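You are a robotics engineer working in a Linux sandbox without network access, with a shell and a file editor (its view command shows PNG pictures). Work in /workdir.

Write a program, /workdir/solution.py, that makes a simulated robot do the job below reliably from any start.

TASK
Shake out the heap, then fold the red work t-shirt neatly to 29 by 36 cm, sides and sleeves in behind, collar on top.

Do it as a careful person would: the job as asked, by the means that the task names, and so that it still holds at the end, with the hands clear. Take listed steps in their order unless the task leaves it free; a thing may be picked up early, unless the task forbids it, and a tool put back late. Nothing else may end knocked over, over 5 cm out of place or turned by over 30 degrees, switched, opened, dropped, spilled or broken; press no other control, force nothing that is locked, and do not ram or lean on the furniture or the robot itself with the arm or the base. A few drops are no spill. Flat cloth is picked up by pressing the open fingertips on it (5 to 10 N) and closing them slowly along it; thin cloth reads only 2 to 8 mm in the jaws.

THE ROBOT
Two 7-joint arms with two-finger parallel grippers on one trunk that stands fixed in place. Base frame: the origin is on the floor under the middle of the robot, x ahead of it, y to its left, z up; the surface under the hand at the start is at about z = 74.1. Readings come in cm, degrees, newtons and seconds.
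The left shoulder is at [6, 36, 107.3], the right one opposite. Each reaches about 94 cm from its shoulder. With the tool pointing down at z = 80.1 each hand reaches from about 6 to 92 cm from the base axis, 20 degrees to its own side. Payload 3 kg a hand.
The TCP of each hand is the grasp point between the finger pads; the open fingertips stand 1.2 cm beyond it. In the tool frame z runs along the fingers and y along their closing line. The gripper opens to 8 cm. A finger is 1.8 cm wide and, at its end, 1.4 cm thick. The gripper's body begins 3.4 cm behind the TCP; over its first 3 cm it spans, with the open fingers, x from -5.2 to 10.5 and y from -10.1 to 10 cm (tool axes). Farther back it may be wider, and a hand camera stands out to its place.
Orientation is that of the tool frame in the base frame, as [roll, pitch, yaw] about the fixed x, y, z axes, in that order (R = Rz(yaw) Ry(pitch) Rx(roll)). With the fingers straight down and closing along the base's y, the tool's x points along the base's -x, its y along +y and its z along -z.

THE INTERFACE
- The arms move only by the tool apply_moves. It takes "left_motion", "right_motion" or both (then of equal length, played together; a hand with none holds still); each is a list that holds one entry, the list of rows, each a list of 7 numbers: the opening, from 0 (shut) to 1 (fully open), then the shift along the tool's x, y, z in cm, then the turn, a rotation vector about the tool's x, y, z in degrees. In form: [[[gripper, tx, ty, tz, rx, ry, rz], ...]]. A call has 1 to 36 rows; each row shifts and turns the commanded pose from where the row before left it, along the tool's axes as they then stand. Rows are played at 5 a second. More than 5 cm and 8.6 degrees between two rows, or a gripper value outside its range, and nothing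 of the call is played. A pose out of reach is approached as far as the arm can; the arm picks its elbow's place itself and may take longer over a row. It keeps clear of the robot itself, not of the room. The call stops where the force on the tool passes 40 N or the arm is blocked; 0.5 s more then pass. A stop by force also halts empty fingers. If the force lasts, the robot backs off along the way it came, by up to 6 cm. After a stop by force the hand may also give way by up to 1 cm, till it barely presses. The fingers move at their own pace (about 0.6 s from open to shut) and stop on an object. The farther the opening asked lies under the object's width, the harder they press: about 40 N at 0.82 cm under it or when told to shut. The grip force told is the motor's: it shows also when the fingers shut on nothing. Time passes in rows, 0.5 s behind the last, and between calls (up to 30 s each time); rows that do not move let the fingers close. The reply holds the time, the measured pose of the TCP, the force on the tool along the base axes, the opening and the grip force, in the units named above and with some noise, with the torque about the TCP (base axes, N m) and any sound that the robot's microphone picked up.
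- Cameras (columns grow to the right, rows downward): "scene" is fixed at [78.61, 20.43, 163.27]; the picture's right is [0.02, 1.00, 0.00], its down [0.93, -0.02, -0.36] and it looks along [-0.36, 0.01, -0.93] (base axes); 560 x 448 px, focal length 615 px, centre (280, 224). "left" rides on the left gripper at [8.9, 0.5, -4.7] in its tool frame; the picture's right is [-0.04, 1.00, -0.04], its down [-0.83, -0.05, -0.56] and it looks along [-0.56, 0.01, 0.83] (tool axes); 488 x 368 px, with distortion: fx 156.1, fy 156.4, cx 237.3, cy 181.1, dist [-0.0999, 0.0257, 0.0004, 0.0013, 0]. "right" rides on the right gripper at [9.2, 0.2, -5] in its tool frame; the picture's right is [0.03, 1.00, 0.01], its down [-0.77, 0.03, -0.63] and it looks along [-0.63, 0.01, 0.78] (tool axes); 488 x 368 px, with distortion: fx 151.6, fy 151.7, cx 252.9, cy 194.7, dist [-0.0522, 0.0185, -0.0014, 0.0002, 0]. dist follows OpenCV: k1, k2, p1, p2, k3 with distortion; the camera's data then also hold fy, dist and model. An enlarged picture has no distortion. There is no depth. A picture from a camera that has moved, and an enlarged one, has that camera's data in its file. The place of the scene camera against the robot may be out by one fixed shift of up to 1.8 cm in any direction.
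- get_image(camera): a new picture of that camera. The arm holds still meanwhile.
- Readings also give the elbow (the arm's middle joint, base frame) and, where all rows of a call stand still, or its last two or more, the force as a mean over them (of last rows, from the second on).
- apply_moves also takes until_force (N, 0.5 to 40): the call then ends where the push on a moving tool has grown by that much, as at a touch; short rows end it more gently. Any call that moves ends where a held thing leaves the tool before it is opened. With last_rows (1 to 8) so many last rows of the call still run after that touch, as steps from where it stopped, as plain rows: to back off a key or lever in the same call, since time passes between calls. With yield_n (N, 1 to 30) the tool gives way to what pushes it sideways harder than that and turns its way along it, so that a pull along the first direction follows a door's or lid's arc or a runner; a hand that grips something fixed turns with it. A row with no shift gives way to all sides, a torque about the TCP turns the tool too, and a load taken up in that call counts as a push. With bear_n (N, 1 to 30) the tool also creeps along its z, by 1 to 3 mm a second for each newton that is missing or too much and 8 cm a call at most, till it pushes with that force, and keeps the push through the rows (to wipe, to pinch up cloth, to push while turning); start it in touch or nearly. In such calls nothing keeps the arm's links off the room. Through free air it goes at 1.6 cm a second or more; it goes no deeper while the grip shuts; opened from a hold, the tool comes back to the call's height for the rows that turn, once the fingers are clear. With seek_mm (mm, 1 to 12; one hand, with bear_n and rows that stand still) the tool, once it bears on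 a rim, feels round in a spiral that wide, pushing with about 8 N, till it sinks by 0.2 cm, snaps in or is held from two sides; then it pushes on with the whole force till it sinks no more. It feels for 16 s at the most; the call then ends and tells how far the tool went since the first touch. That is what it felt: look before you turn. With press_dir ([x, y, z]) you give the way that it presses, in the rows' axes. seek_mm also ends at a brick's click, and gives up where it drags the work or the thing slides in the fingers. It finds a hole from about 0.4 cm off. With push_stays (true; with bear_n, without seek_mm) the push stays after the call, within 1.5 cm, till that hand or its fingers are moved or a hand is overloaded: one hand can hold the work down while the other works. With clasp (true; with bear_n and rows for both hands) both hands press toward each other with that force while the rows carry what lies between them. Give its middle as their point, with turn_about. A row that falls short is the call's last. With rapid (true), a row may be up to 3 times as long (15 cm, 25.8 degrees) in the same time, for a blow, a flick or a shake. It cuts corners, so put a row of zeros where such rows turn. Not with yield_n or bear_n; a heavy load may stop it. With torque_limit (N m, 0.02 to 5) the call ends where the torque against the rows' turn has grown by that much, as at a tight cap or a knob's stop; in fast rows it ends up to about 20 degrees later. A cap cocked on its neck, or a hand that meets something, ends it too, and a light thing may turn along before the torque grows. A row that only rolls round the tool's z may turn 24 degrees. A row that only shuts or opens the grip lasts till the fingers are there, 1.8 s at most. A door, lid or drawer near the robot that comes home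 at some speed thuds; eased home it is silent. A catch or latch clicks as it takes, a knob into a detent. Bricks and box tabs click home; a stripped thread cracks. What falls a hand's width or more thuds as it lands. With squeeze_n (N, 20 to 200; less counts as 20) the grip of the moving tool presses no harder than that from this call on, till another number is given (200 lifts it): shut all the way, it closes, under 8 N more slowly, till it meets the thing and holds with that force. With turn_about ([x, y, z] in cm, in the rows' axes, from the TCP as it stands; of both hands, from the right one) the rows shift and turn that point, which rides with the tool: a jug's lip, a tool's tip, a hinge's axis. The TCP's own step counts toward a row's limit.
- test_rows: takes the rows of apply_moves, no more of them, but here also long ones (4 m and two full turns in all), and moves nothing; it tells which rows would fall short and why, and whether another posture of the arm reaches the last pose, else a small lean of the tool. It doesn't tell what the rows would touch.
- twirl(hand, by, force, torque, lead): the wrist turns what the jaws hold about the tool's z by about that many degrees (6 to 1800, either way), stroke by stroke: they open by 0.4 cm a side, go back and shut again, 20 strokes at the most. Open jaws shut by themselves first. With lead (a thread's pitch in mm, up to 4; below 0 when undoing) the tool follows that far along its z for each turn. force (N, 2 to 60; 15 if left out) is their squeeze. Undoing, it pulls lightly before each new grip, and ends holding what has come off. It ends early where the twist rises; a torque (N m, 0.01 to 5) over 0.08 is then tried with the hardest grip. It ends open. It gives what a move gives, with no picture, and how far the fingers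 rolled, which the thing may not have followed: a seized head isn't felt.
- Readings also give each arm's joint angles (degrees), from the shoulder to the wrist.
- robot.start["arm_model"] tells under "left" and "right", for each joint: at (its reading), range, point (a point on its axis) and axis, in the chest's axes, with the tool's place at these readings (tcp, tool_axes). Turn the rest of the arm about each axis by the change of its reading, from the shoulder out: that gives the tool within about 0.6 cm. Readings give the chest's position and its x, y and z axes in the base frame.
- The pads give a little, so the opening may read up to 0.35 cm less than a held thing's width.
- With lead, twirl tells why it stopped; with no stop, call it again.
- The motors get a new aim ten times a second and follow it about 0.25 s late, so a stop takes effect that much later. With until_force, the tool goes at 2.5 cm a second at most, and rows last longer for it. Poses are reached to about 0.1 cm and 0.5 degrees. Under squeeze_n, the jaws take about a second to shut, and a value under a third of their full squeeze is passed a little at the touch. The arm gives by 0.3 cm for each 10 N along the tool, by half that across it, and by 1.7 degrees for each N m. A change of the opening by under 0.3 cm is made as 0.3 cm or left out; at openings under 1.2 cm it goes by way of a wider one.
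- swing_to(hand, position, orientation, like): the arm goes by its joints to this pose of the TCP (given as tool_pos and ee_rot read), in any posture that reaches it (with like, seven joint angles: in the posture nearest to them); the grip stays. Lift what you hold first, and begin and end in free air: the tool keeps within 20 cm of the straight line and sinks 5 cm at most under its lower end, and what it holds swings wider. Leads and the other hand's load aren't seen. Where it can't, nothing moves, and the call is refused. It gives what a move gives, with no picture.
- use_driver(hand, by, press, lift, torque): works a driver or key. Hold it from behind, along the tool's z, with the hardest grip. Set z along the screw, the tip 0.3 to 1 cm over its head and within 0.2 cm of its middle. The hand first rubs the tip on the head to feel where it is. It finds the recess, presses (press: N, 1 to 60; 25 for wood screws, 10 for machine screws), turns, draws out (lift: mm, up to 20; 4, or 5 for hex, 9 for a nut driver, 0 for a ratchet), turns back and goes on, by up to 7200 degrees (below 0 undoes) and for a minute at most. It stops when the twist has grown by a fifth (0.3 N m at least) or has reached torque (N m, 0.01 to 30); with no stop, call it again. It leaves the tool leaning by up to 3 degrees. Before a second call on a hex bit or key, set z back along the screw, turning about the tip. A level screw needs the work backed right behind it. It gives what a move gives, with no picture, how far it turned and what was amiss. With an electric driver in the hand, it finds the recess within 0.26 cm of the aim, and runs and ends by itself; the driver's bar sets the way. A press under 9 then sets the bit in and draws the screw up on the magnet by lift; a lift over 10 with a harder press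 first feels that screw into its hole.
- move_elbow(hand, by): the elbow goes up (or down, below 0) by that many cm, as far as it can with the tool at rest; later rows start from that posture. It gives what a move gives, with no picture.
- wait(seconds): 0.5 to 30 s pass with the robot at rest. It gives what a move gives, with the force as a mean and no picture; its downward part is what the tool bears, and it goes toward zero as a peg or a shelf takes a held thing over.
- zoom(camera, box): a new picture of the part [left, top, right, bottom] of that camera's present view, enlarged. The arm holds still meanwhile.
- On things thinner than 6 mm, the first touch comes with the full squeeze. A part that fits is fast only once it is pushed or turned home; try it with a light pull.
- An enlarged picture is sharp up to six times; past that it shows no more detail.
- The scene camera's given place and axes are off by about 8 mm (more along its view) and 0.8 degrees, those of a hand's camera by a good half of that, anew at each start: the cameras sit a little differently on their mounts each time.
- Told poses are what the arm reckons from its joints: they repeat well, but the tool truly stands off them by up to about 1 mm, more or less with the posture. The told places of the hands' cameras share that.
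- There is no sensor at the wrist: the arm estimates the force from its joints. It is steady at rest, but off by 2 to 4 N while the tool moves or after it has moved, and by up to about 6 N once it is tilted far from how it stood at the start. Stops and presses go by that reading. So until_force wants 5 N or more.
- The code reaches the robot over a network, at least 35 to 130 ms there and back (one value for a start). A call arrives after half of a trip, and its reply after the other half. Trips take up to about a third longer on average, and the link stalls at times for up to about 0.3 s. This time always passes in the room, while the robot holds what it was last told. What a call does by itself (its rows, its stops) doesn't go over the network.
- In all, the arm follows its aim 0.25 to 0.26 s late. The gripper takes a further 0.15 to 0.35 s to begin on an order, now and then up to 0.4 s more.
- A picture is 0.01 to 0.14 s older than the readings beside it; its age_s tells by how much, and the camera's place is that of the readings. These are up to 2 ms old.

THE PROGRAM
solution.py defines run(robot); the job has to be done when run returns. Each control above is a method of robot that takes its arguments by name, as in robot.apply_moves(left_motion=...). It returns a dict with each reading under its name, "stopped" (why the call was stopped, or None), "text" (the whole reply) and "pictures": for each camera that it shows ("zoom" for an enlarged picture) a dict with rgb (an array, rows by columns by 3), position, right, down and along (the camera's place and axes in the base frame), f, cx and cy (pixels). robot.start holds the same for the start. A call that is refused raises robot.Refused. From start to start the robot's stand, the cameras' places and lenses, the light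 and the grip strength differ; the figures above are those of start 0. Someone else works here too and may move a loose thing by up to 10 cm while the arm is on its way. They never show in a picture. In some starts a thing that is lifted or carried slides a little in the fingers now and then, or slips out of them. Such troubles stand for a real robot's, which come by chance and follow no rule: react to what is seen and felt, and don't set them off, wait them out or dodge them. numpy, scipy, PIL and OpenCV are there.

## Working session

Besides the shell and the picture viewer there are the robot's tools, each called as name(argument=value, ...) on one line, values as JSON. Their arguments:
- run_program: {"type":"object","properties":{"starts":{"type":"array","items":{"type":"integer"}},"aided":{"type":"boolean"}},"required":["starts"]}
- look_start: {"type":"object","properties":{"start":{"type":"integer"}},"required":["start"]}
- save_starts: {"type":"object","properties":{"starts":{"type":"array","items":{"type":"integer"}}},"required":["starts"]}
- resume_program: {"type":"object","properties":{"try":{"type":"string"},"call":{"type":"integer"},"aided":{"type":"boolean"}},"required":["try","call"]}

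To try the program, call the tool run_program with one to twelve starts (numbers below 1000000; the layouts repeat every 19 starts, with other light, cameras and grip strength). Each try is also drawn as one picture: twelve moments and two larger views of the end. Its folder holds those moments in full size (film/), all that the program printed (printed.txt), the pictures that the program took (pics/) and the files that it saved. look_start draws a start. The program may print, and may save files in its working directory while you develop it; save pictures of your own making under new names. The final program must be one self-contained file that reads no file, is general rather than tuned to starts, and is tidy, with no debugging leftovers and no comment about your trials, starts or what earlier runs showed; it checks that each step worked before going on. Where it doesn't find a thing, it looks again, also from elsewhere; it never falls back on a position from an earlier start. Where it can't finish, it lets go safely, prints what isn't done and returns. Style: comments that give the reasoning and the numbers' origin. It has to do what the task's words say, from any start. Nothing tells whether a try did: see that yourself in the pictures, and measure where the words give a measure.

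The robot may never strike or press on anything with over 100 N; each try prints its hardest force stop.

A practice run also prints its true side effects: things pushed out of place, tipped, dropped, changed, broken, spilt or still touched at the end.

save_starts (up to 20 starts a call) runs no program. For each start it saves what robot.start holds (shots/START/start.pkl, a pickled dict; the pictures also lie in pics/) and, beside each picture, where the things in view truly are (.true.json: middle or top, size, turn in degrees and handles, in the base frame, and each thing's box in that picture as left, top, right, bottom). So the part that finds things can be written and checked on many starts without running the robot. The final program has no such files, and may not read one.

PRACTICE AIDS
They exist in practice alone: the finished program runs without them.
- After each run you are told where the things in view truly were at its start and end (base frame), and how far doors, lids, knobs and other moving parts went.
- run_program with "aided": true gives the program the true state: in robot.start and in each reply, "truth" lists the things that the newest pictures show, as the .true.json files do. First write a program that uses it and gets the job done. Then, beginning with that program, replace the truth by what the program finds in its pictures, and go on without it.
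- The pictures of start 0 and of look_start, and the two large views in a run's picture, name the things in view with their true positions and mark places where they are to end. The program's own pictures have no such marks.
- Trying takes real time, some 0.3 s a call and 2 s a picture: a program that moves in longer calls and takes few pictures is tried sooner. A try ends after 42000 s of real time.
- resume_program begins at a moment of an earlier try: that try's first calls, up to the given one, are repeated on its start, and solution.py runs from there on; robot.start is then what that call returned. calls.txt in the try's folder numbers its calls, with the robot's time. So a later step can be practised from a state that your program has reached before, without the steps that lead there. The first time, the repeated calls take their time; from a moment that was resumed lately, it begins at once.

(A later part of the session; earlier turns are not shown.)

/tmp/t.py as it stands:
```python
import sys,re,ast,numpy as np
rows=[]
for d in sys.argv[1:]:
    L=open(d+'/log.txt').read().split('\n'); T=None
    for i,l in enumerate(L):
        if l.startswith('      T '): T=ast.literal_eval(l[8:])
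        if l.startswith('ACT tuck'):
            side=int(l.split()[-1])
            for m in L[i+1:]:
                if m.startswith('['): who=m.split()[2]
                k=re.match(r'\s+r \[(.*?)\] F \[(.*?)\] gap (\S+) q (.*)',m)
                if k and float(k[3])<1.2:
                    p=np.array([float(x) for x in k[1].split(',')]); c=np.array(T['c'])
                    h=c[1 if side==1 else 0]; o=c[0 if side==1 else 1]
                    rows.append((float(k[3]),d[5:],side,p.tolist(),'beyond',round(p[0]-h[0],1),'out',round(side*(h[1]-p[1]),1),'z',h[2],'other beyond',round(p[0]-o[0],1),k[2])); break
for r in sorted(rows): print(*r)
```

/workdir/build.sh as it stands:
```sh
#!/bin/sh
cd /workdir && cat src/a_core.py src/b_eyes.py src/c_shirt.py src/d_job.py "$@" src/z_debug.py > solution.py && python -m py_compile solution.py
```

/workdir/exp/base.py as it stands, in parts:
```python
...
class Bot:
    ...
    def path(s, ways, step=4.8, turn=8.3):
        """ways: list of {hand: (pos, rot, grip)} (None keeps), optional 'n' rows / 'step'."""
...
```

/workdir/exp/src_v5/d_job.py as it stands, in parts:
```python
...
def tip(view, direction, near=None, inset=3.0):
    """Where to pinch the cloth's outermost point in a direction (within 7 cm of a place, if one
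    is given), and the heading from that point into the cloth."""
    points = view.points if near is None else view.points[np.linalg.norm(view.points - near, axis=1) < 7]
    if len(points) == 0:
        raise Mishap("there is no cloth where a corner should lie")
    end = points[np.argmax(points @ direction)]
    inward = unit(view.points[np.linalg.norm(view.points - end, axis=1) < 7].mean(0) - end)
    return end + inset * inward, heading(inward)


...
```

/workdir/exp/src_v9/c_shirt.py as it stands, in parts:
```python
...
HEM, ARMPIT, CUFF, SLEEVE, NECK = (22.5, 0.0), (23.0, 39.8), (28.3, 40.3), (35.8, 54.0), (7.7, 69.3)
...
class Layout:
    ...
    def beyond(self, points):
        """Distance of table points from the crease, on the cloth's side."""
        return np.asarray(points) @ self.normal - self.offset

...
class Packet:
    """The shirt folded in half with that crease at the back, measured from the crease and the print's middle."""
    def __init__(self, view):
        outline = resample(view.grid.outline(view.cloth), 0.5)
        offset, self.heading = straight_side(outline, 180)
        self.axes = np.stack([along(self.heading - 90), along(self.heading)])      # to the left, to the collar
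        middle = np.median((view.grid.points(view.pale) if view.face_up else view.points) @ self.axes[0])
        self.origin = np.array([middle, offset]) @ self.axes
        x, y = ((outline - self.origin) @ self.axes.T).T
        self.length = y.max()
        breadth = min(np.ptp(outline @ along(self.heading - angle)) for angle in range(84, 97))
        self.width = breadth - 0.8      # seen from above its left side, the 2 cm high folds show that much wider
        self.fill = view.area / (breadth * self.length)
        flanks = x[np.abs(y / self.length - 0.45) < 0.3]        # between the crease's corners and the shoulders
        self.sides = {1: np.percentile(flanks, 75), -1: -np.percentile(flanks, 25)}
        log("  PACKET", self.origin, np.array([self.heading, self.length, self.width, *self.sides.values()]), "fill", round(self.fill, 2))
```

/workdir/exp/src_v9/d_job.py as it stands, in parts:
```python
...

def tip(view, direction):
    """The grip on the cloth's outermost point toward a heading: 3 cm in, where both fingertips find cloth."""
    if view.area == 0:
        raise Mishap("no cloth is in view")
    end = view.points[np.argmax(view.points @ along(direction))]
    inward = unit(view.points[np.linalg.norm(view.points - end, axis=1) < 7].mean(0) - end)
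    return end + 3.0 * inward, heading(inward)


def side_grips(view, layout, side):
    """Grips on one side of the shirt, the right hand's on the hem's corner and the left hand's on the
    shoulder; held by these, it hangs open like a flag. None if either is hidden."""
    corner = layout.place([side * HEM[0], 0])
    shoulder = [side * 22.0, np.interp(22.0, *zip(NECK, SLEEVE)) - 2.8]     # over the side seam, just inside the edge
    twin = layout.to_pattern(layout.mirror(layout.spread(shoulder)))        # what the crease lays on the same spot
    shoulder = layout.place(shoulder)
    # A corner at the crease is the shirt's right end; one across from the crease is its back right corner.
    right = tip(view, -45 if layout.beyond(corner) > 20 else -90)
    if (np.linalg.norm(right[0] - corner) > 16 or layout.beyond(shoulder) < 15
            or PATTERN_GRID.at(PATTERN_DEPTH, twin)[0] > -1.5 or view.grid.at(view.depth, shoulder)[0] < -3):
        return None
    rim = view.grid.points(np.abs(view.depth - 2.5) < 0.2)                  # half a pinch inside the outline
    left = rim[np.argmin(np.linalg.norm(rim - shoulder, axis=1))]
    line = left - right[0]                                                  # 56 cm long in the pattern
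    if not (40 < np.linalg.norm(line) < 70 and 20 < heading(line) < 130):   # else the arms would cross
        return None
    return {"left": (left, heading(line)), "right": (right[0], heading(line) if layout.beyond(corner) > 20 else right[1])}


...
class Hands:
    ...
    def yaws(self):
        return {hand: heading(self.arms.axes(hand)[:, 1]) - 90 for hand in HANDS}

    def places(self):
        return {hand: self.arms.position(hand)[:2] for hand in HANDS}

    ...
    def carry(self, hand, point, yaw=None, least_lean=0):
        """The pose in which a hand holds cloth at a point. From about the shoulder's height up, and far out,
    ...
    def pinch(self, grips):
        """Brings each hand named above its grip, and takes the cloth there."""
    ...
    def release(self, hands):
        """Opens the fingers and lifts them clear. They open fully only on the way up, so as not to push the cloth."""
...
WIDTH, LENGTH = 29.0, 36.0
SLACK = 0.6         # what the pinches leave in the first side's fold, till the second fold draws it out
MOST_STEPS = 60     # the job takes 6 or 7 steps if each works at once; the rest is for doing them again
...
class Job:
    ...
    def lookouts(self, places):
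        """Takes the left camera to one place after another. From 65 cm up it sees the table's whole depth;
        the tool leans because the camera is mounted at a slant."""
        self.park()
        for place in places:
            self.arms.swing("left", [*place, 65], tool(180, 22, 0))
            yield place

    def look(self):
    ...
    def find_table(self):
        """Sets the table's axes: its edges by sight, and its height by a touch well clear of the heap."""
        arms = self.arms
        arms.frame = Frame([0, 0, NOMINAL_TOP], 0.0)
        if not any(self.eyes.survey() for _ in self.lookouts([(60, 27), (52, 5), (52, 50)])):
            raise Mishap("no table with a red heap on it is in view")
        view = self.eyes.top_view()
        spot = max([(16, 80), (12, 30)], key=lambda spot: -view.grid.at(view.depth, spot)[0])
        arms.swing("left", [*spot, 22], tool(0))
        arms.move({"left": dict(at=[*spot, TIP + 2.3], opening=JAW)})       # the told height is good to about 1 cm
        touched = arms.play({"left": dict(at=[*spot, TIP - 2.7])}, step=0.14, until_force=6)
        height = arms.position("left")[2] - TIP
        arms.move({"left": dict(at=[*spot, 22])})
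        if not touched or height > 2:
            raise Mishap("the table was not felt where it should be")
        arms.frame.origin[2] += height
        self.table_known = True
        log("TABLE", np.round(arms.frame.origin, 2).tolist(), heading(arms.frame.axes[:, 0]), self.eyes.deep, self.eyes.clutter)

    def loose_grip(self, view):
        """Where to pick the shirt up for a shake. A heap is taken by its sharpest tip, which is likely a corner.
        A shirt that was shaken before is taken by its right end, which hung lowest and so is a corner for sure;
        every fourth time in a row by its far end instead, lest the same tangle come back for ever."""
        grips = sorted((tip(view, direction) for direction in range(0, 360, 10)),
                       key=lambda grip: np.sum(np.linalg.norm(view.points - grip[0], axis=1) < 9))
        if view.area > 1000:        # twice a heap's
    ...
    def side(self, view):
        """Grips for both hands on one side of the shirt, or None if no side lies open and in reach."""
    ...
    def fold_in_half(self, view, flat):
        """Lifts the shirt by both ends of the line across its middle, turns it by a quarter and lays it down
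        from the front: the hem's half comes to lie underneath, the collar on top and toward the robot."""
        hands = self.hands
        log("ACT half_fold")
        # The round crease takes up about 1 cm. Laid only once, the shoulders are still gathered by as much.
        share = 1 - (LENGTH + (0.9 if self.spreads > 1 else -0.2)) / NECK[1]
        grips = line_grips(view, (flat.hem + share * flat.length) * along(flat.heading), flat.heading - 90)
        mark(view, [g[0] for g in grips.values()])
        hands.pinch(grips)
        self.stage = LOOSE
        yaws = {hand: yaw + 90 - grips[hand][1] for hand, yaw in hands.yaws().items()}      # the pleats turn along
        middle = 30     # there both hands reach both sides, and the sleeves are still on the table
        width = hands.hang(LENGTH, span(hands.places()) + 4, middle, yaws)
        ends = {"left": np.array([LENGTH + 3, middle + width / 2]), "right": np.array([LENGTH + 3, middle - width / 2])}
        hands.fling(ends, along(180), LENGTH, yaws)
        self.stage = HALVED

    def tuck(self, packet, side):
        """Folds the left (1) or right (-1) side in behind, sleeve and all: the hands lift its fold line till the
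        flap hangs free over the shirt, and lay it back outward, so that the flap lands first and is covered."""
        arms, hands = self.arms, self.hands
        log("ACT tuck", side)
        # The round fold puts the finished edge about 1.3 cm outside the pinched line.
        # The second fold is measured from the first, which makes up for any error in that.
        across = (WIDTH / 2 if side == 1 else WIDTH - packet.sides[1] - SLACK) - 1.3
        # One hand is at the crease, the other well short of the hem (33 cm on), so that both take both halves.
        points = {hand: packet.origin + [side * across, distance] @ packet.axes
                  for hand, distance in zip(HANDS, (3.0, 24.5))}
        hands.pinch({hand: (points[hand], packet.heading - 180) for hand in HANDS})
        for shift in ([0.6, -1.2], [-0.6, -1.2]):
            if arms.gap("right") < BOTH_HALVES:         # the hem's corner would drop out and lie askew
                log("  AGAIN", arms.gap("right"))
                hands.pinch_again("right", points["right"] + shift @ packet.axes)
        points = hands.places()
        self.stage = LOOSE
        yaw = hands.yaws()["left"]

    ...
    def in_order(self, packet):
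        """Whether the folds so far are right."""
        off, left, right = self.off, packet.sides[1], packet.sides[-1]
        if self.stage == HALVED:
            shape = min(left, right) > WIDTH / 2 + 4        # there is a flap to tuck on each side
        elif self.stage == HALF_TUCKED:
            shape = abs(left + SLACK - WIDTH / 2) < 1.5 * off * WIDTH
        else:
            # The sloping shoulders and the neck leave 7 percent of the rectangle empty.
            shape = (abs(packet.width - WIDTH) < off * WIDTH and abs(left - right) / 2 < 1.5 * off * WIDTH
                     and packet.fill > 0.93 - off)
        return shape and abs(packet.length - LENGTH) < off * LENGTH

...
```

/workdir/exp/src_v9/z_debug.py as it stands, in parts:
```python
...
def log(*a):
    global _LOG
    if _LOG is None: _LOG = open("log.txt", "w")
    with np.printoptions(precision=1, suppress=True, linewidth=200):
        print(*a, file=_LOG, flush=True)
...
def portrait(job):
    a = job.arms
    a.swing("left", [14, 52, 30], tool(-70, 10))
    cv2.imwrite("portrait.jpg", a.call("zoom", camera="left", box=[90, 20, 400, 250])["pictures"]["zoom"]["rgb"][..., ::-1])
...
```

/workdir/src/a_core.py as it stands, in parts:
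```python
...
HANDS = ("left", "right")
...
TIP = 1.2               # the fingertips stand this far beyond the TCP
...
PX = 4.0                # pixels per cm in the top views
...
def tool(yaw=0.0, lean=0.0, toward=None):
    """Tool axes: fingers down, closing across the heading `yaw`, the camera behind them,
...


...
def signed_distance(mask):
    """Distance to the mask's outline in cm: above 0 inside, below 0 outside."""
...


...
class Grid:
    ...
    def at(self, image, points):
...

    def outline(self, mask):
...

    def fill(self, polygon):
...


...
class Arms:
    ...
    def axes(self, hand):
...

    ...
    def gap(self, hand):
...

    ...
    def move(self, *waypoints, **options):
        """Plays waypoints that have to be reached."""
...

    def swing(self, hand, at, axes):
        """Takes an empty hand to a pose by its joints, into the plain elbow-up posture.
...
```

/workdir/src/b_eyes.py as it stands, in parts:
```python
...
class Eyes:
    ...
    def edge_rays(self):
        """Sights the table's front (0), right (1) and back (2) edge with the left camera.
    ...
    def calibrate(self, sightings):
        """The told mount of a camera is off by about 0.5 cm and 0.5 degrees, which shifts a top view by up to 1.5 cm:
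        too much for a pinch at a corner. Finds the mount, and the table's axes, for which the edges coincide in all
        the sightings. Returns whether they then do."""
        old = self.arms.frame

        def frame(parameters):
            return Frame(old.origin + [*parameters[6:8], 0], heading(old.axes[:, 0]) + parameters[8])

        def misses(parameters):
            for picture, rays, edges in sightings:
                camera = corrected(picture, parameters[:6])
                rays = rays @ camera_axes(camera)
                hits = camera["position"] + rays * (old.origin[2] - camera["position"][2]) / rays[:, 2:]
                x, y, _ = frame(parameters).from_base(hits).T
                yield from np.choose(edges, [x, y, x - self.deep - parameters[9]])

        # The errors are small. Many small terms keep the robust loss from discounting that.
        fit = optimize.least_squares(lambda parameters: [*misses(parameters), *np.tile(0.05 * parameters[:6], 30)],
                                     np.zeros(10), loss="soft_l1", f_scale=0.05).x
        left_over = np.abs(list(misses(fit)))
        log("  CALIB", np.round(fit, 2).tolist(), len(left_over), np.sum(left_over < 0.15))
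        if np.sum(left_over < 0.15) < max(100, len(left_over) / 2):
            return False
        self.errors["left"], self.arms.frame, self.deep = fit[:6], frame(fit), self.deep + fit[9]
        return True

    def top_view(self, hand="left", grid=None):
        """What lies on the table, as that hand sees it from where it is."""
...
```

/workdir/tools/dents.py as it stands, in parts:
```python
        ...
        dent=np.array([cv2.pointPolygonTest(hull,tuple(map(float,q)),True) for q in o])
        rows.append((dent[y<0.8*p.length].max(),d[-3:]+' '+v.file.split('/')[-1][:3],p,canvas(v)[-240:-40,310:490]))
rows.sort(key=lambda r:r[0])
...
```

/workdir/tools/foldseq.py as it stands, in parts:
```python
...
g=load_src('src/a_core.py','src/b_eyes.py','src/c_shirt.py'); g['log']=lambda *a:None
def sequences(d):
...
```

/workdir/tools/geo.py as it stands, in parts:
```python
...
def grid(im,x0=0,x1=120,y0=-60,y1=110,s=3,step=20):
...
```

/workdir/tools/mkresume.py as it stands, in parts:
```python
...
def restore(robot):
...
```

View /workdir/view/a.png

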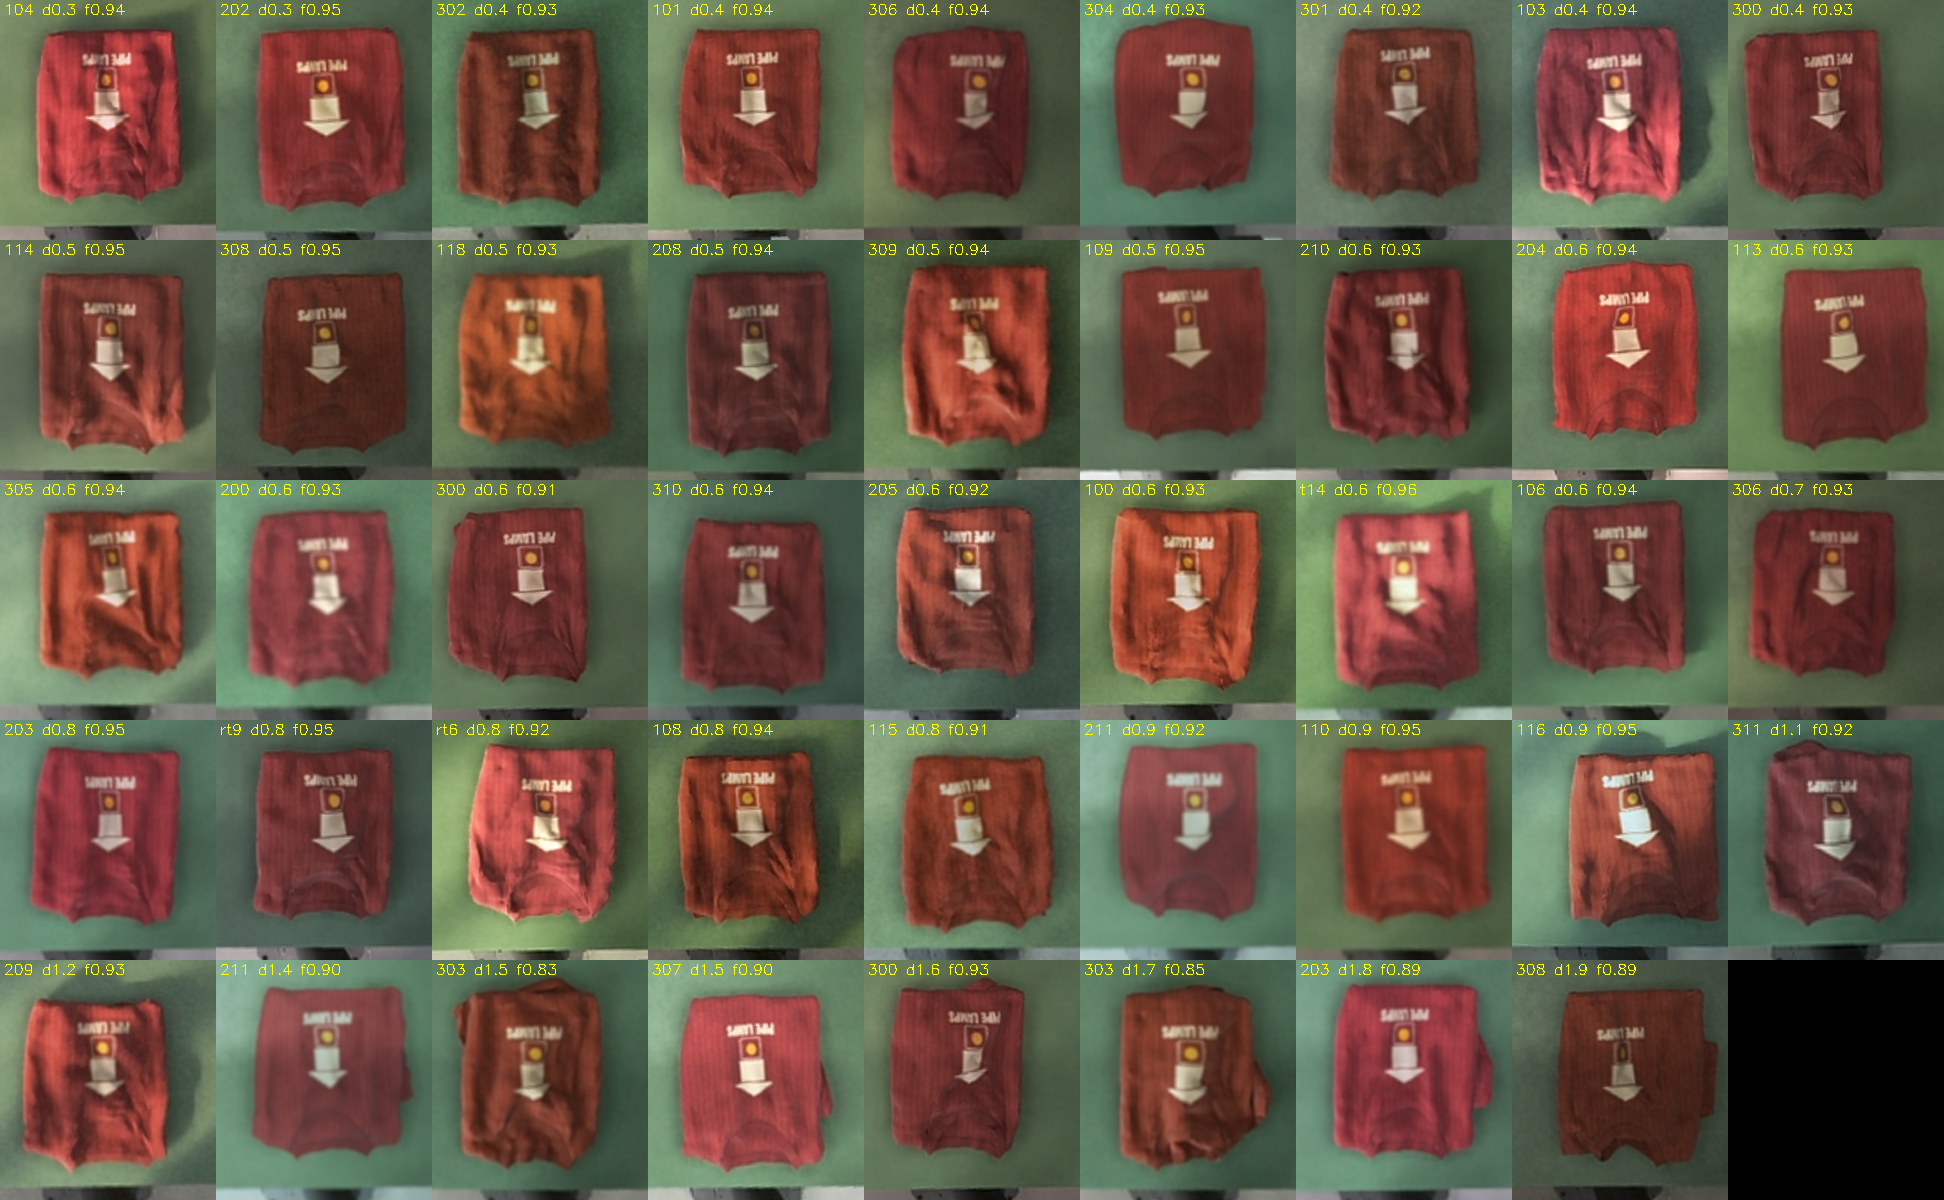

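```bash
cd /workdir && python - <<'E'
s=open('src/b_eyes.py').read()
s=s.replace('''        left_over = np.abs(list(misses(fit)))
        log("  CALIB", np.round(fit, 2).tolist(), len(left_over), np.sum(left_over < 0.15))
        if np.sum(left_over < 0.15) < max(100, len(left_over) / 2):
''','''        close = np.abs(list(misses(fit))) < 1 / PX
        log("  CALIB", np.round(fit, 2).tolist(), len(close), close.sum())
        if close.sum() < max(100, len(close) / 2):      # of about 230 points
''')
open('src/b_eyes.py','w').write(s)
s=open('src/c_shirt.py').read()
s=s.replace('''        log("  PACKET", self.origin, np.array([self.heading, self.length, self.width, *self.sides.values()]), "fill", round(self.fill, 2))''',
'''        # Folds are straight or bulge a little. Whatever sticks out from under one leaves a dent on either side.
        hull = signed_distance(view.grid.fill(cv2.convexHull(outline.astype(np.float32))[:, 0]))
        self.dent = view.grid.at(hull - view.depth, outline[y < 0.8 * self.length]).max()       # short of the neck
        log("  PACKET", self.origin, np.array([self.heading, self.length, self.width, *self.sides.values()]), "fill", round(self.fill, 2), "dent", round(self.dent, 2))''')
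open('src/c_shirt.py','w').write(s)
s=open('src/d_job.py').read()
s=s.replace('''        arms.frame.origin[2] += height
        self.table_known = True
''','''        arms.frame.origin[2] += height
        # From above the front right corner, the mount's error shifts the edges another way with each turn of the hand.
        sightings = [self.eyes.edge_rays() for _ in self.lookouts([(31, 48)])]
        for yaw in (180, -90, 0):
            arms.swing("left", [13, 19, 25], tool(yaw))
            sightings.append(self.eyes.edge_rays())
        if not self.eyes.calibrate(sightings):
            print("The table's edges are unclear: going on with the camera's mount as told.")
        self.table_known = True
''')
open('src/d_job.py','w').write(s)
E
sed -i 's/rows.append((dent\[y<0.8\*p.length\].max(),/rows.append((p.dent,/' tools/dents.py && python tools/dents.py runs/014_* runs/018_* runs/019_* runs/020_* | tail -18
grep -n "^\[199\]\|^\[156\]" runs/019_start203/log.txt runs/019_start211/log.txt | cut -c1-140
python tools/mkresume.py runs/019_start203/v13_c200.pkl:472.1 runs/019_start211/v10_c157.pkl:392.1
cat > exp/t_sleeve.py <<'E'

DIST = 27.5
def _tuck(self, packet, side):
    arms, hands = self.arms, self.hands
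    across = (WIDTH / 2 if side == 1 else WIDTH - packet.sides[1] - SLACK) - 1.3
    points = {hand: packet.origin + [side * across, distance] @ packet.axes for hand, distance in zip(HANDS, (3.0, DIST))}
    hands.pinch({hand: (points[hand], packet.heading - 180) for hand in HANDS})
    def snap(name):
        for c in ("scene", "right", "left"):
            cv2.imwrite(f"{name}_{c}.jpg", arms.robot.get_image(camera=c)["pictures"][c]["rgb"][..., ::-1])
    snap("pinched"); print("gap", arms.gap("right"))
    points = hands.places(); yaw = hands.yaws()["left"]
    def pose(inward, height, **pace):
        left, right = ([*(points[hand] + [-side * inward, taut] @ packet.axes), height + TIP] for hand, taut in zip(HANDS, (-0.5, 0.5)))
        return {"left": hands.carry("left", left, yaw), "right": dict(at=right), **pace}
    arms.move(pose(1.5, 4)); print("gap", arms.gap("right"))
    arms.move(pose(19, 23), pose(23, 24.5, step=2)); snap("top"); print("gap", arms.gap("right"))
    arms.move(*(pose(*point, step=3) for point in ((17, 17), (9.5, 11), (3.5, 5.5), (0, 1.8)))); snap("down")
    hands.release(HANDS)
def run(robot):
    job = restore(robot)
    _tuck(job, Packet(job.eyes.top_view()), -1)
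    p = Packet(job.look()); print(p.width, p.length, p.dent, p.fill); portrait(job)
E
./build.sh exp/resume.py exp/t_sleeve.py
```

```text
0.75 115 v10 30.5 x 36.4 fill 0.91 off -2.2
0.75 100 v18 30.0 x 36.7 fill 0.93 off 0.5
0.75 rt6 v17 29.8 x 35.9 fill 0.92 off 0.6
0.75 rt9 v20 27.8 x 34.6 fill 0.95 off 1.7
0.75 203 v25 29.2 x 35.5 fill 0.95 off 0.7
0.75 211 v21 27.7 x 36.0 fill 0.92 off 1.5
0.75 306 v20 29.1 x 34.2 fill 0.93 off 2.0
0.89 110 v12 30.0 x 36.0 fill 0.95 off -1.2
1.00 116 v08 30.0 x 35.1 fill 0.95 off -2.1
1.07 311 v10 29.2 x 36.6 fill 0.92 off -0.3
1.25 209 v15 29.5 x 35.1 fill 0.93 off 1.5
1.43 211 v11 31.7 x 34.5 fill 0.90 off -0.7
1.50 303 v10 31.3 x 39.0 fill 0.83 off 0.6
1.50 307 v10 30.6 x 35.8 fill 0.90 off -0.1
1.51 300 v18 26.5 x 35.2 fill 0.93 off 3.6
1.69 303 v25 30.7 x 36.9 fill 0.85 off -0.2
1.77 203 v14 32.2 x 35.8 fill 0.89 off -1.4
1.85 308 v13 31.8 x 35.9 fill 0.89 off -2.7
runs/019_start203/log.txt:505:[156] apply_moves step/fold_in_half/pinch/gather/play [3, 3] {'until_force': 9} t=362.0 real=4812 STOP stopped
runs/019_start203/log.txt:648:[199] swing_to step/look/lookouts/swing [] {'hand': 'left'} t=472.1 real=6058 
runs/019_start211/log.txt:518:[156] swing_to step/look/lookouts/swing [] {'hand': 'left'} t=392.1 real=4222 
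runs/019_start211/log.txt:638:[199] apply_moves step/shake_out/release/play [5] {'rapid': True} t=501.2 real=5436 
```

resume_program(try="019_start203", call=199, aided=true)

```text
start 203: the program ran to its end; ended at 525 s after 34 calls; force stops 0; side effects: none; picture: runs/022_start203/film.png
truly, at the start (base frame, cm): red work t-shirt middle [56.9, 38.6, 77.0], its own corners (two of the hem, then the upper outer ends) [[58.2, 25.9, 73.8], [53.5, 35.9, 73.6], [66.9, 38.7, 73.7], [50.2, 27.9, 73.5]], the middle of its top edge [51.9, 51.2, 73.5], 15% lying open
truly, at the end (base frame, cm): red work t-shirt middle [55.0, 20.5, 74.6], its own corners (two of the hem, then the upper outer ends) [[41.2, 13.5, 73.8], [40.8, 21.8, 73.5], [50.9, 16.1, 73.5], [52.8, 21.4, 74.5]], the middle of its top edge [37.1, 17.8, 73.7], 28% lying open
gap 0.82
gap 0.75
gap 0.75
28.786527230572784 35.621929404887084 0.5 0.9462803714098548
real 3406
```

```bash
cd /workdir && ls runs/022_start203; cd runs/022_start203; python ../../tools/mont.py ../../view/a.png 4 1 pinched_right.jpg pinched_left.jpg top_scene.jpg top_right.jpg top_left.jpg down_right.jpg v02*.jpg portrait.jpg
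```

```text
calls.txt
down_left.jpg
down_right.jpg
down_scene.jpg
film
film.png
log.txt
pics
pinched_left.jpg
pinched_right.jpg
pinched_scene.jpg
portrait.jpg
printed.txt
solution.py
top_left.jpg
top_right.jpg
top_scene.jpg
v01_c1.jpg
v01_c1.pkl
v02_c20.jpg
v02_c20.pkl
```

View /workdir/view/a.png

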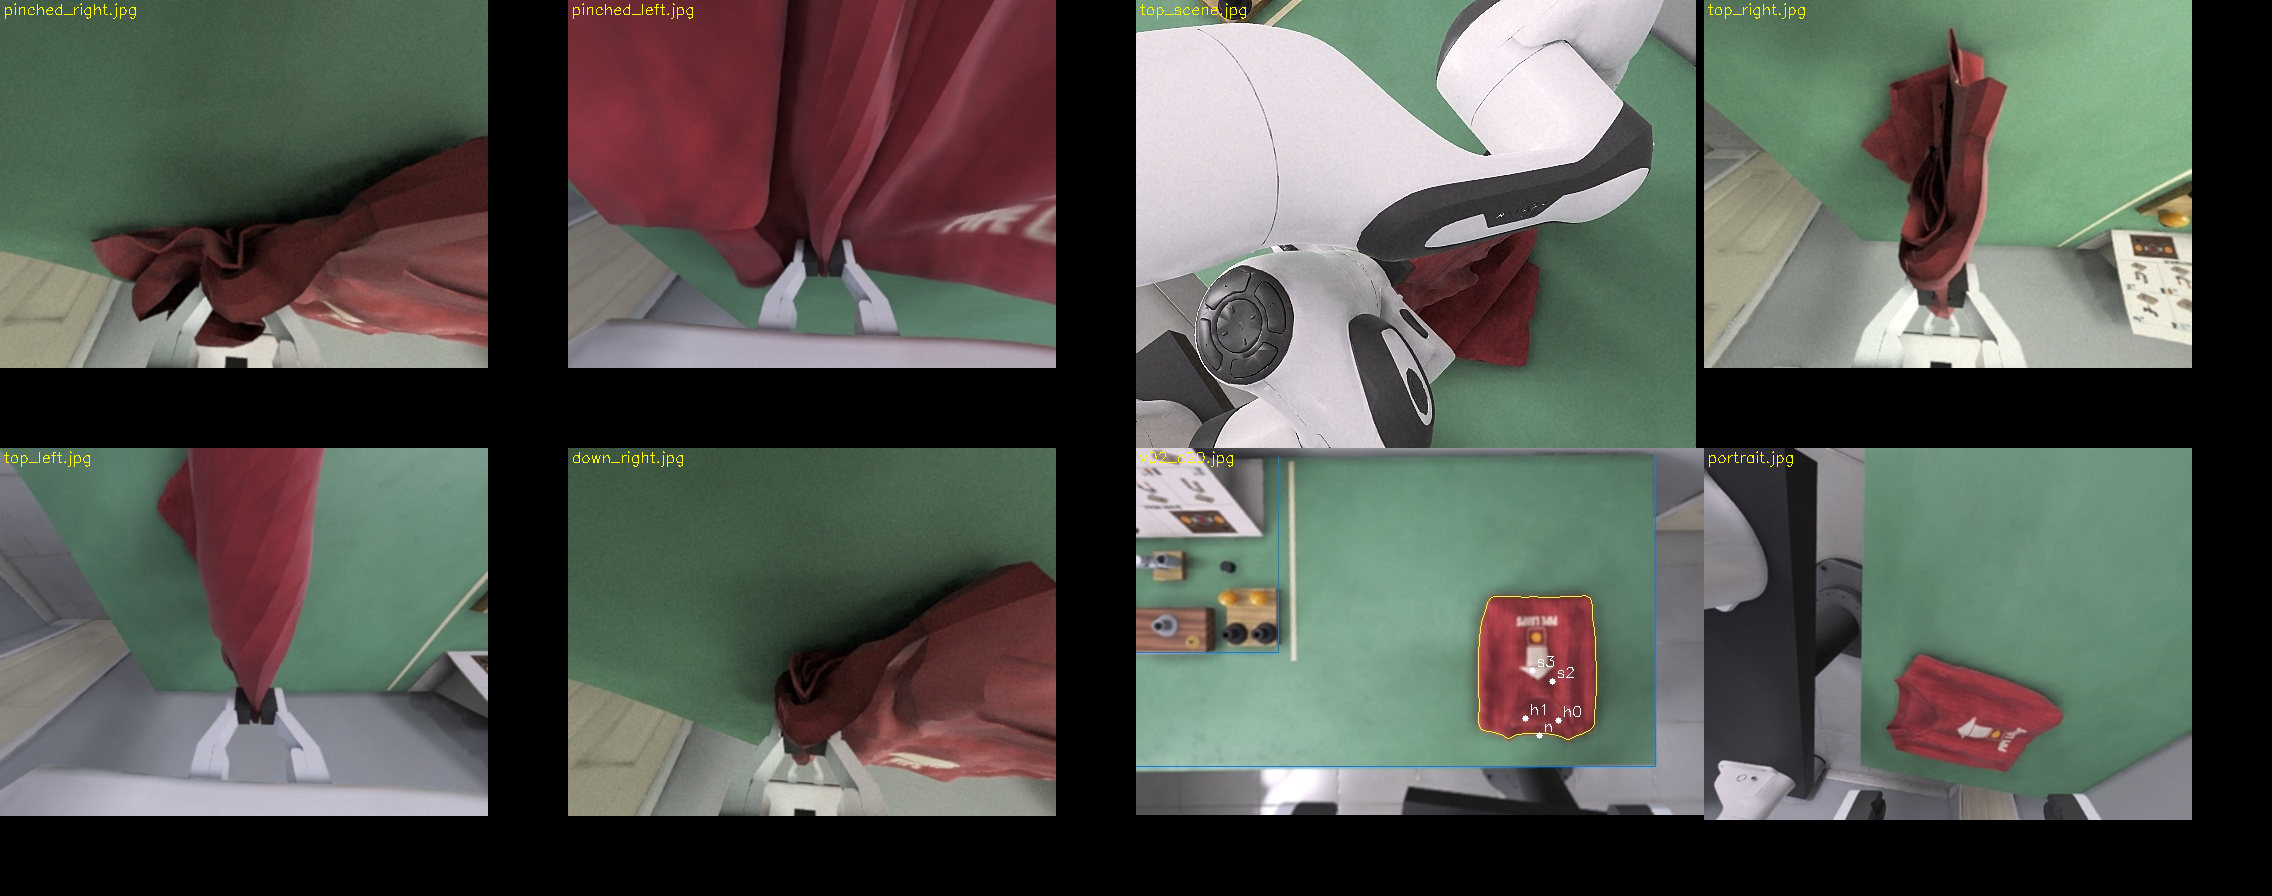

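```bash
cd /workdir && sed -i 's/^DIST = 27.5/DIST = 24.5/' exp/t_sleeve.py && ./build.sh exp/resume.py exp/t_sleeve.py; sed -n 205,226p runs/022_start203/calls.txt; grep "T {" runs/019_start203/log.txt | sed -n 12,20p | cut -c1-200
```

```text
205 483.5 s swing_to
206 485.4 s apply_moves
207 486.3 s apply_moves
208 487.7 s apply_moves
209 488.4 s apply_moves
210 496.1 s apply_moves
211 496.1 s get_image
212 496.2 s get_image
213 496.2 s get_image
214 497.1 s apply_moves
215 499.4 s apply_moves
216 499.5 s get_image
217 499.5 s get_image
218 499.6 s get_image
219 503.2 s apply_moves
220 503.3 s get_image
221 503.3 s get_image
222 503.4 s get_image
223 504.5 s apply_moves
224 506.6 s apply_moves
225 509.6 s swing_to
226 509.7 s zoom
      T {'c': [[29.8, 32.8, 1.6], [21.7, 44.0, 2.4], [25.5, 44.7, 0.9], [16.1, 32.6, 0.1]], 'neck': [32.4, 53.6, 0.1], 'open': 0.22, 'k': [[18.5, 69.9, 1.9], [15.1, 31.5, 2.0], [31.7, 33.3, 0.2], [26.
      T {'c': [[29.8, 32.8, 1.6], [21.7, 44.0, 2.4], [25.5, 44.7, 0.9], [16.1, 32.6, 0.1]], 'neck': [32.4, 53.6, 0.1], 'open': 0.22, 'k': [[18.4, 69.9, 1.9], [15.1, 31.5, 2.0], [31.7, 33.3, 0.2], [26.
      T {'c': [[29.8, 32.8, 1.6], [21.7, 44.0, 2.4], [25.5, 44.7, 0.9], [16.1, 32.6, 0.1]], 'neck': [32.4, 53.6, 0.1], 'open': 0.22, 'k': [[18.4, 69.9, 1.9], [15.0, 31.6, 1.6], [31.7, 33.3, 0.2], [26.
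      T {'c': [[29.8, 32.8, 1.6], [21.7, 44.0, 2.4], [25.5, 44.7, 0.9], [15.9, 32.5, 0.1]], 'neck': [32.4, 53.6, 0.1], 'open': 0.22, 'k': [[20.3, 72.3, 1.6], [14.3, 32.1, 0.2], [31.7, 33.3, 0.2], [26.
      T {'c': [[29.8, 32.8, 1.6], [21.8, 44.0, 2.4], [25.5, 44.7, 0.9], [16.2, 32.6, 1.0]], 'neck': [32.4, 53.6, 0.1], 'open': 0.21, 'k': [[20.2, 72.2, 1.6], [15.4, 31.6, 0.3], [31.7, 33.3, 0.2], [26.
      T {'c': [[31.0, 33.1, 39.8], [19.2, 39.0, 15.1], [20.5, 35.3, 22.7], [24.9, 33.5, 93.2]], 'neck': [29.6, 33.7, 56.0], 'open': 0.09, 'k': [[13.4, 27.9, 27.1], [28.8, 25.0, 34.4], [31.7, 44.4, 33.
      T {'c': [[31.0, 32.9, 39.7], [19.2, 38.8, 15.0], [20.5, 35.3, 22.7], [24.9, 33.5, 93.2]], 'neck': [29.5, 33.6, 56.0], 'open': 0.09, 'k': [[13.7, 27.0, 25.9], [28.8, 25.0, 34.4], [31.1, 45.3, 32.
      T {'c': [[22.4, 64.0, 0.6], [5.5, 40.1, 0.1], [9.2, 36.4, 0.6], [15.7, 104.8, 2.7]], 'neck': [17.4, 70.7, 4.2], 'open': 0.29, 'k': [[1.3, 39.3, 0.8], [21.6, 41.5, 0.4], [16.5, 105.8, 3.9], [15.0
      T {'c': [[22.4, 64.0, 0.6], [5.5, 40.1, 0.1], [9.2, 36.4, 0.6], [15.8, 104.7, 2.5]], 'neck': [17.4, 70.7, 4.2], 'open': 0.29, 'k': [[1.3, 39.3, 0.8], [21.6, 41.5, 0.4], [16.6, 105.7, 3.7], [15.0
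```

resume_program(try="019_start203", call=199, aided=true)

```text
start 203: the program ran to its end; ended at 526 s after 34 calls; force stops 0; side effects: none; picture: runs/023_start203/film.png
truly, at the start (base frame, cm): red work t-shirt middle [56.9, 38.6, 77.0], its own corners (two of the hem, then the upper outer ends) [[58.2, 25.9, 73.8], [53.5, 35.9, 73.6], [66.9, 38.7, 73.7], [50.2, 27.9, 73.5]], the middle of its top edge [51.9, 51.2, 73.5], 15% lying open
truly, at the end (base frame, cm): red work t-shirt middle [55.0, 19.4, 74.6], its own corners (two of the hem, then the upper outer ends) [[41.0, 15.1, 73.5], [40.8, 21.9, 73.5], [50.8, 16.2, 73.5], [51.3, 4.0, 74.7]], the middle of its top edge [37.1, 18.0, 73.7], 30% lying open
gap 0.9
gap 0.86
gap 0.85
32.45 35.75 2.001926936710211 0.8813817761186182
real 310
```

```bash
cd /workdir && cat > tools/hemy.py <<'E'
import sys; sys.path.insert(0,'/workdir/tools')
from foldseq import *
np.set_printoptions(precision=1,suppress=True)
for d in sys.argv[1:]:
    for seq in sequences(d):
        v=seq[1]; p=g['Packet'](v); f=g['Flat'](seq[0]); c=(np.array(v.truth['c'])[:,:2]-p.origin)@p.axes.T
        print(d[-3:],v.file.split('/')[-1][:3],'flat %.1f L %.1f'%(f.length,p.length),'hemR',c[0],'hemL',c[1],'slvR',c[3] if c[3,0]<c[2,0] else c[2],'sides %.1f %.1f'%(p.sides[1],p.sides[-1]))
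E
python tools/hemy.py runs/014_* runs/018_* runs/019_*; grep -n "27\.\|29\.\|30\." exp/d_job_v4.py | head
```

```text
101 v07 flat 65.7 L 34.8 hemR [-22.6  32.1] hemL [20.4 31.1] slvR [-20.   23.6] sides 23.3 25.5
104 v08 flat 67.8 L 34.9 hemR [-23.2  32.4] hemL [22.2 31.2] slvR [-29.1  21.1] sides 25.2 30.4
105 v12 flat 64.9 L 33.3 hemR [-21.6  30.5] hemL [15.6 25.3] slvR [-14.4  20.1] sides 27.4 23.9
108 v15 flat 67.5 L 34.2 hemR [-23.9  30.9] hemL [19.8 33.3] slvR [-14.4  22. ] sides 26.7 25.0
109 v14 flat 67.8 L 34.4 hemR [-13.3  25.4] hemL [22.7 32.4] slvR [-21.1  22. ] sides 27.4 24.0
110 v10 flat 66.4 L 36.0 hemR [-23.1  32.5] hemL [22.1 29.9] slvR [-20.5  24.6] sides 27.7 26.8
113 v10 flat 65.1 L 36.7 hemR [-21.1  31.8] hemL [23.6 27.2] slvR [-29.7  19.2] sides 28.0 29.3
115 v08 flat 66.0 L 36.0 hemR [-20.2  32.6] hemL [23.9 27.1] slvR [-18.4  20. ] sides 29.5 26.2
116 v06 flat 65.8 L 35.4 hemR [-18.8  33.8] hemL [25.8 28.1] slvR [-19.8  20.5] sides 29.2 25.6
117 v12 flat 66.5 L 33.9 hemR [-24.3  31.8] hemL [16.3 30.6] slvR [-24.2  21.6] sides 24.0 26.0
118 v06 flat 67.1 L 36.5 hemR [-19.1  33.5] hemL [25.2 27.3] slvR [-17.4  20.5] sides 27.5 26.5
118 v14 flat 68.3 L 36.2 hemR [-23.7  30.6] hemL [19.4 28.8] slvR [-18.6  24. ] sides 27.5 26.7
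100 v08 flat 68.0 L 36.2 hemR [-22.8  31.9] hemL [23.3 31.2] slvR [-24.2  24.4] sides 25.5 27.3
100 v16 flat 67.7 L 36.5 hemR [-18.8  28. ] hemL [23.5 31.3] slvR [-15.9  23.8] sides 26.2 25.3
103 v10 flat 67.8 L 35.2 hemR [-24.5  30.6] hemL [21.5 32.8] slvR [-20.4  24. ] sides 27.0 25.6
103 v17 flat 66.9 L 36.2 hemR [-21.4  31.7] hemL [18.6 27.7] slvR [-21.2  22.7] sides 27.0 27.3
106 v17 flat 67.2 L 34.5 hemR [-21.2  31.4] hemL [17.9 27.5] slvR [-23.9  25.4] sides 27.2 26.5
112 v28 flat 64.8 L 36.0 hemR [-22.7  26.5] hemL [17.7 26.1] slvR [-23.9  25.5] sides 19.8 27.7
114 v17 flat 69.0 L 37.1 hemR [-24.  25.] hemL [21.5 28.2] slvR [-26.   22.5] sides 26.4 29.8
119 v14 flat 64.9 L 34.0 hemR [-23.   30.8] hemL [12.9 31.5] slvR [-22.5  24. ] sides 18.3 27.7
t14 v09 flat 66.1 L 37.0 hemR [-24.1  30. ] hemL [22.3 30.5] slvR [-22.9  25.4] sides 27.6 26.4
rt6 v15 flat 66.7 L 36.7 hemR [-20.4  25. ] hemL [20.8 31. ] slvR [-21.5  26.3] sides 23.5 25.5
rt9 v18 flat 67.9 L 35.2 hemR [-13.9  28.5] hemL [23.1 29.8] slvR [-11.8  20.5] sides 27.9 23.0
200 v10 flat 67.1 L 35.7 hemR [-20.3  28.3] hemL [18.6 26.2] slvR [-18.7  22.3] sides 27.5 23.3
201 v13 flat 66.0 L 33.8 hemR [-24.1  30.4] hemL [16.6 29.9] slvR [-22.8  23.3] sides 20.4 27.7
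202 v06 flat 67.0 L 37.2 hemR [-23.2  31.2] hemL [21.2 29.6] slvR [-20.6  24.7] sides 27.5 26.3
203 v12 flat 67.8 L 35.8 hemR [-19.5  28.1] hemL [22.8 29.2] slvR [-18.6  22.2] sides 28.6 22.7
203 v23 flat 67.2 L 35.7 hemR [-22.2  31. ] hemL [22.3 31.4] slvR [-27.7  20.2] sides 25.8 28.3
204 v19 flat 67.6 L 35.7 hemR [-22.8  31.8] hemL [22.2 28.8] slvR [-22.2  24.1] sides 25.5 26.5
205 v08 flat 67.3 L 34.8 hemR [-24.5  30.8] hemL [19.5 32.4] slvR [-23.3  24.7] sides 24.8 26.7
206 v18 flat 65.5 L 33.2 hemR [-23.5  31.5] hemL [14.5 30.7] slvR [-27.9  22.1] sides 19.1 28.7
208 v06 flat 65.2 L 36.9 hemR [-22.3  28. ] hemL [20.5 26.5] slvR [-30.9  18.7] sides 26.1 29.9
209 v13 flat 66.6 L 35.6 hemR [-23.4  31.4] hemL [23.3 29.4] slvR [-23.2  21.5] sides 27.2 25.8
210 v08 flat 67.3 L 35.3 hemR [-22.7  32.4] hemL [21.2 30.2] slvR [-13.   20.7] sides 26.3 24.7
211 v08 flat 67.0 L 35.4 hemR [-20.4  31.7] hemL [15.  29.2] slvR [-16.6  24.2] sides 26.9 24.8
211 v19 flat 66.4 L 36.0 hemR [-17.9  29.2] hemL [15.4 28.8] slvR [-20.7  25.8] sides 27.2 25.7
180:WIDTH, LENGTH = 29.0, 36.0
```

```bash
cd /workdir && python - <<'E'
s=open('src/d_job.py').read()
def rep(a,b):
    global s
    assert s.count(a)==1,a
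    s=s.replace(a,b)
rep('''def tip(view, direction):
    """The grip on the cloth's outermost point toward a heading: 3 cm in, where both fingertips find cloth."""''',
'''def tip(view, direction, inset=3.0):
    """The grip on the cloth's outermost point toward a heading: so far in that both fingertips find cloth."""''')
rep("return end + 3.0 * inward","return end + inset * inward")
rep('''    right = tip(view, -45 if layout.beyond(corner) > 20 else -90)
''','''    # It is taken as near to its point as will hold: what lies outside the pinch ends up turned over.
    right = tip(view, -45 if layout.beyond(corner) > 20 else -90, inset=2.5)
''')
rep('''        # The round crease takes up about 1 cm. Laid only once, the shoulders are still gathered by as much.
        share = 1 - (LENGTH + (0.9 if self.spreads > 1 else -0.2)) / NECK[1]
''','''        share = 1 - (LENGTH + 0.5) / NECK[1]        # the round crease takes up half a cm
''')
rep('''        # One hand is at the crease, the other well short of the hem (33 cm on), so that both take both halves.
        points = {hand: packet.origin + [side * across, distance] @ packet.axes
                  for hand, distance in zip(HANDS, (3.0, 24.5))}
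''','''        # One hand is at the crease, the other well short of the hem (32 cm on), so that both take both halves.
        # A sleeve that hardly sticks out lies on the body, up to 26 cm on; caught in the pinch, it couldn't fall open.
        distances = {"left": 3.0, "right": 24.5 if packet.sides[side] > HEM[0] + 3 else 27.5}
        points = {hand: packet.origin + [side * across, distances[hand]] @ packet.axes for hand in HANDS}
''')
rep('''            # The sloping shoulders and the neck leave 7 percent of the rectangle empty.
            shape = (abs(packet.width - WIDTH) < off * WIDTH and abs(left - right) / 2 < 1.5 * off * WIDTH
                     and packet.fill > 0.93 - off)
''','''            # The sloping shoulders and the neck leave 7 percent of the rectangle empty. A tip that shows by 2 cm
            # dents the outline by over 1 cm; that is worth a fresh start as long as there are steps left for two.
            shape = (abs(packet.width - WIDTH) < off * WIDTH and abs(left - right) / 2 < 1.5 * off * WIDTH
                     and packet.fill > 0.93 - off and (packet.dent < 1.05 or self.steps > MOST_STEPS - 18))
''')
open('src/d_job.py','w').write(s)
E
python tools/foldseq.py 1 runs/014_* runs/018_* runs/019_* runs/020_* | awk -F'|' '{print $1, $2}' | awk '{split($9,a,"/"); if (a[1]<25.6) print}'
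```

```text
(no output)
```

```bash
cd /workdir && python tools/mock.py runs/014_start101/v02_c10.pkl runs/014_start101/v04_c36.pkl runs/014_start101/v06_c66.pkl:0 runs/014_start101/v07_c82.pkl:1 runs/014_start101/v08_c95.pkl:2 runs/014_start101/v09_c108.pkl:3 2>&1 | grep -v LAY | cut -c1-140; python tools/final.py /tmp/t.py; ./build.sh; cp -r src exp/src_v10
```

```text
runs/014_start101/v02_c10.pkl sh [-27.8  53.5] [-22.1 -18.3] 0.0
ACT rope
  BARE ['left']
  HANG [24. 34. 92.] L 77.0
ACT stretch
  BARE ['right']
  TAUT 69.1 82.0
runs/014_start101/v04_c36.pkl sh [-27.8  53.5] [-22.1 -18.3] 0.0
ACT rope
  BARE ['left']
  HANG [24. 34. 92.] L 77.0
ACT stretch
  BARE ['right']
  TAUT 90.0 92.0
runs/014_start101/v06_c66.pkl sh [-27.8  53.5] [-22.1 -18.3] 0.0
  FLAT [ 8.1 88.9 65.7 46.3  0.9] 0.886
ACT half_fold
  BARE ['left', 'right']
  TAUT 39.5 45.5
runs/014_start101/v07_c82.pkl sh [-27.8  53.5] [-22.1 -18.3] 0.0
  PACKET [40.8 31.1] [179.1  34.8  50.   23.3  25.5] fill 0.9 dent 1.88
ACT tuck 1
  BARE ['left', 'right']
  AGAIN 0.35
  BARE ['right']
  AGAIN 0.35
  BARE ['right']
runs/014_start101/v08_c95.pkl sh [-27.8  53.5] [-22.1 -18.3] 0.0
  PACKET [41.2 32.4] [179.4  35.   38.9  13.6  25.2] fill 0.92 dent 1.0
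ACT tuck -1
  BARE ['left', 'right']
  AGAIN 0.35
  BARE ['right']
  AGAIN 0.35
  BARE ['right']
runs/014_start101/v09_c108.pkl sh [-27.8  53.5] [-22.1 -18.3] 0.0
  PACKET [41.5 30.5] [180.   34.5  28.4  15.   13.8] fill 0.94 dent 0.32
undefined set()
unused names set()
unused attributes set()
lines 1137 longest 123 over 125: 0
```

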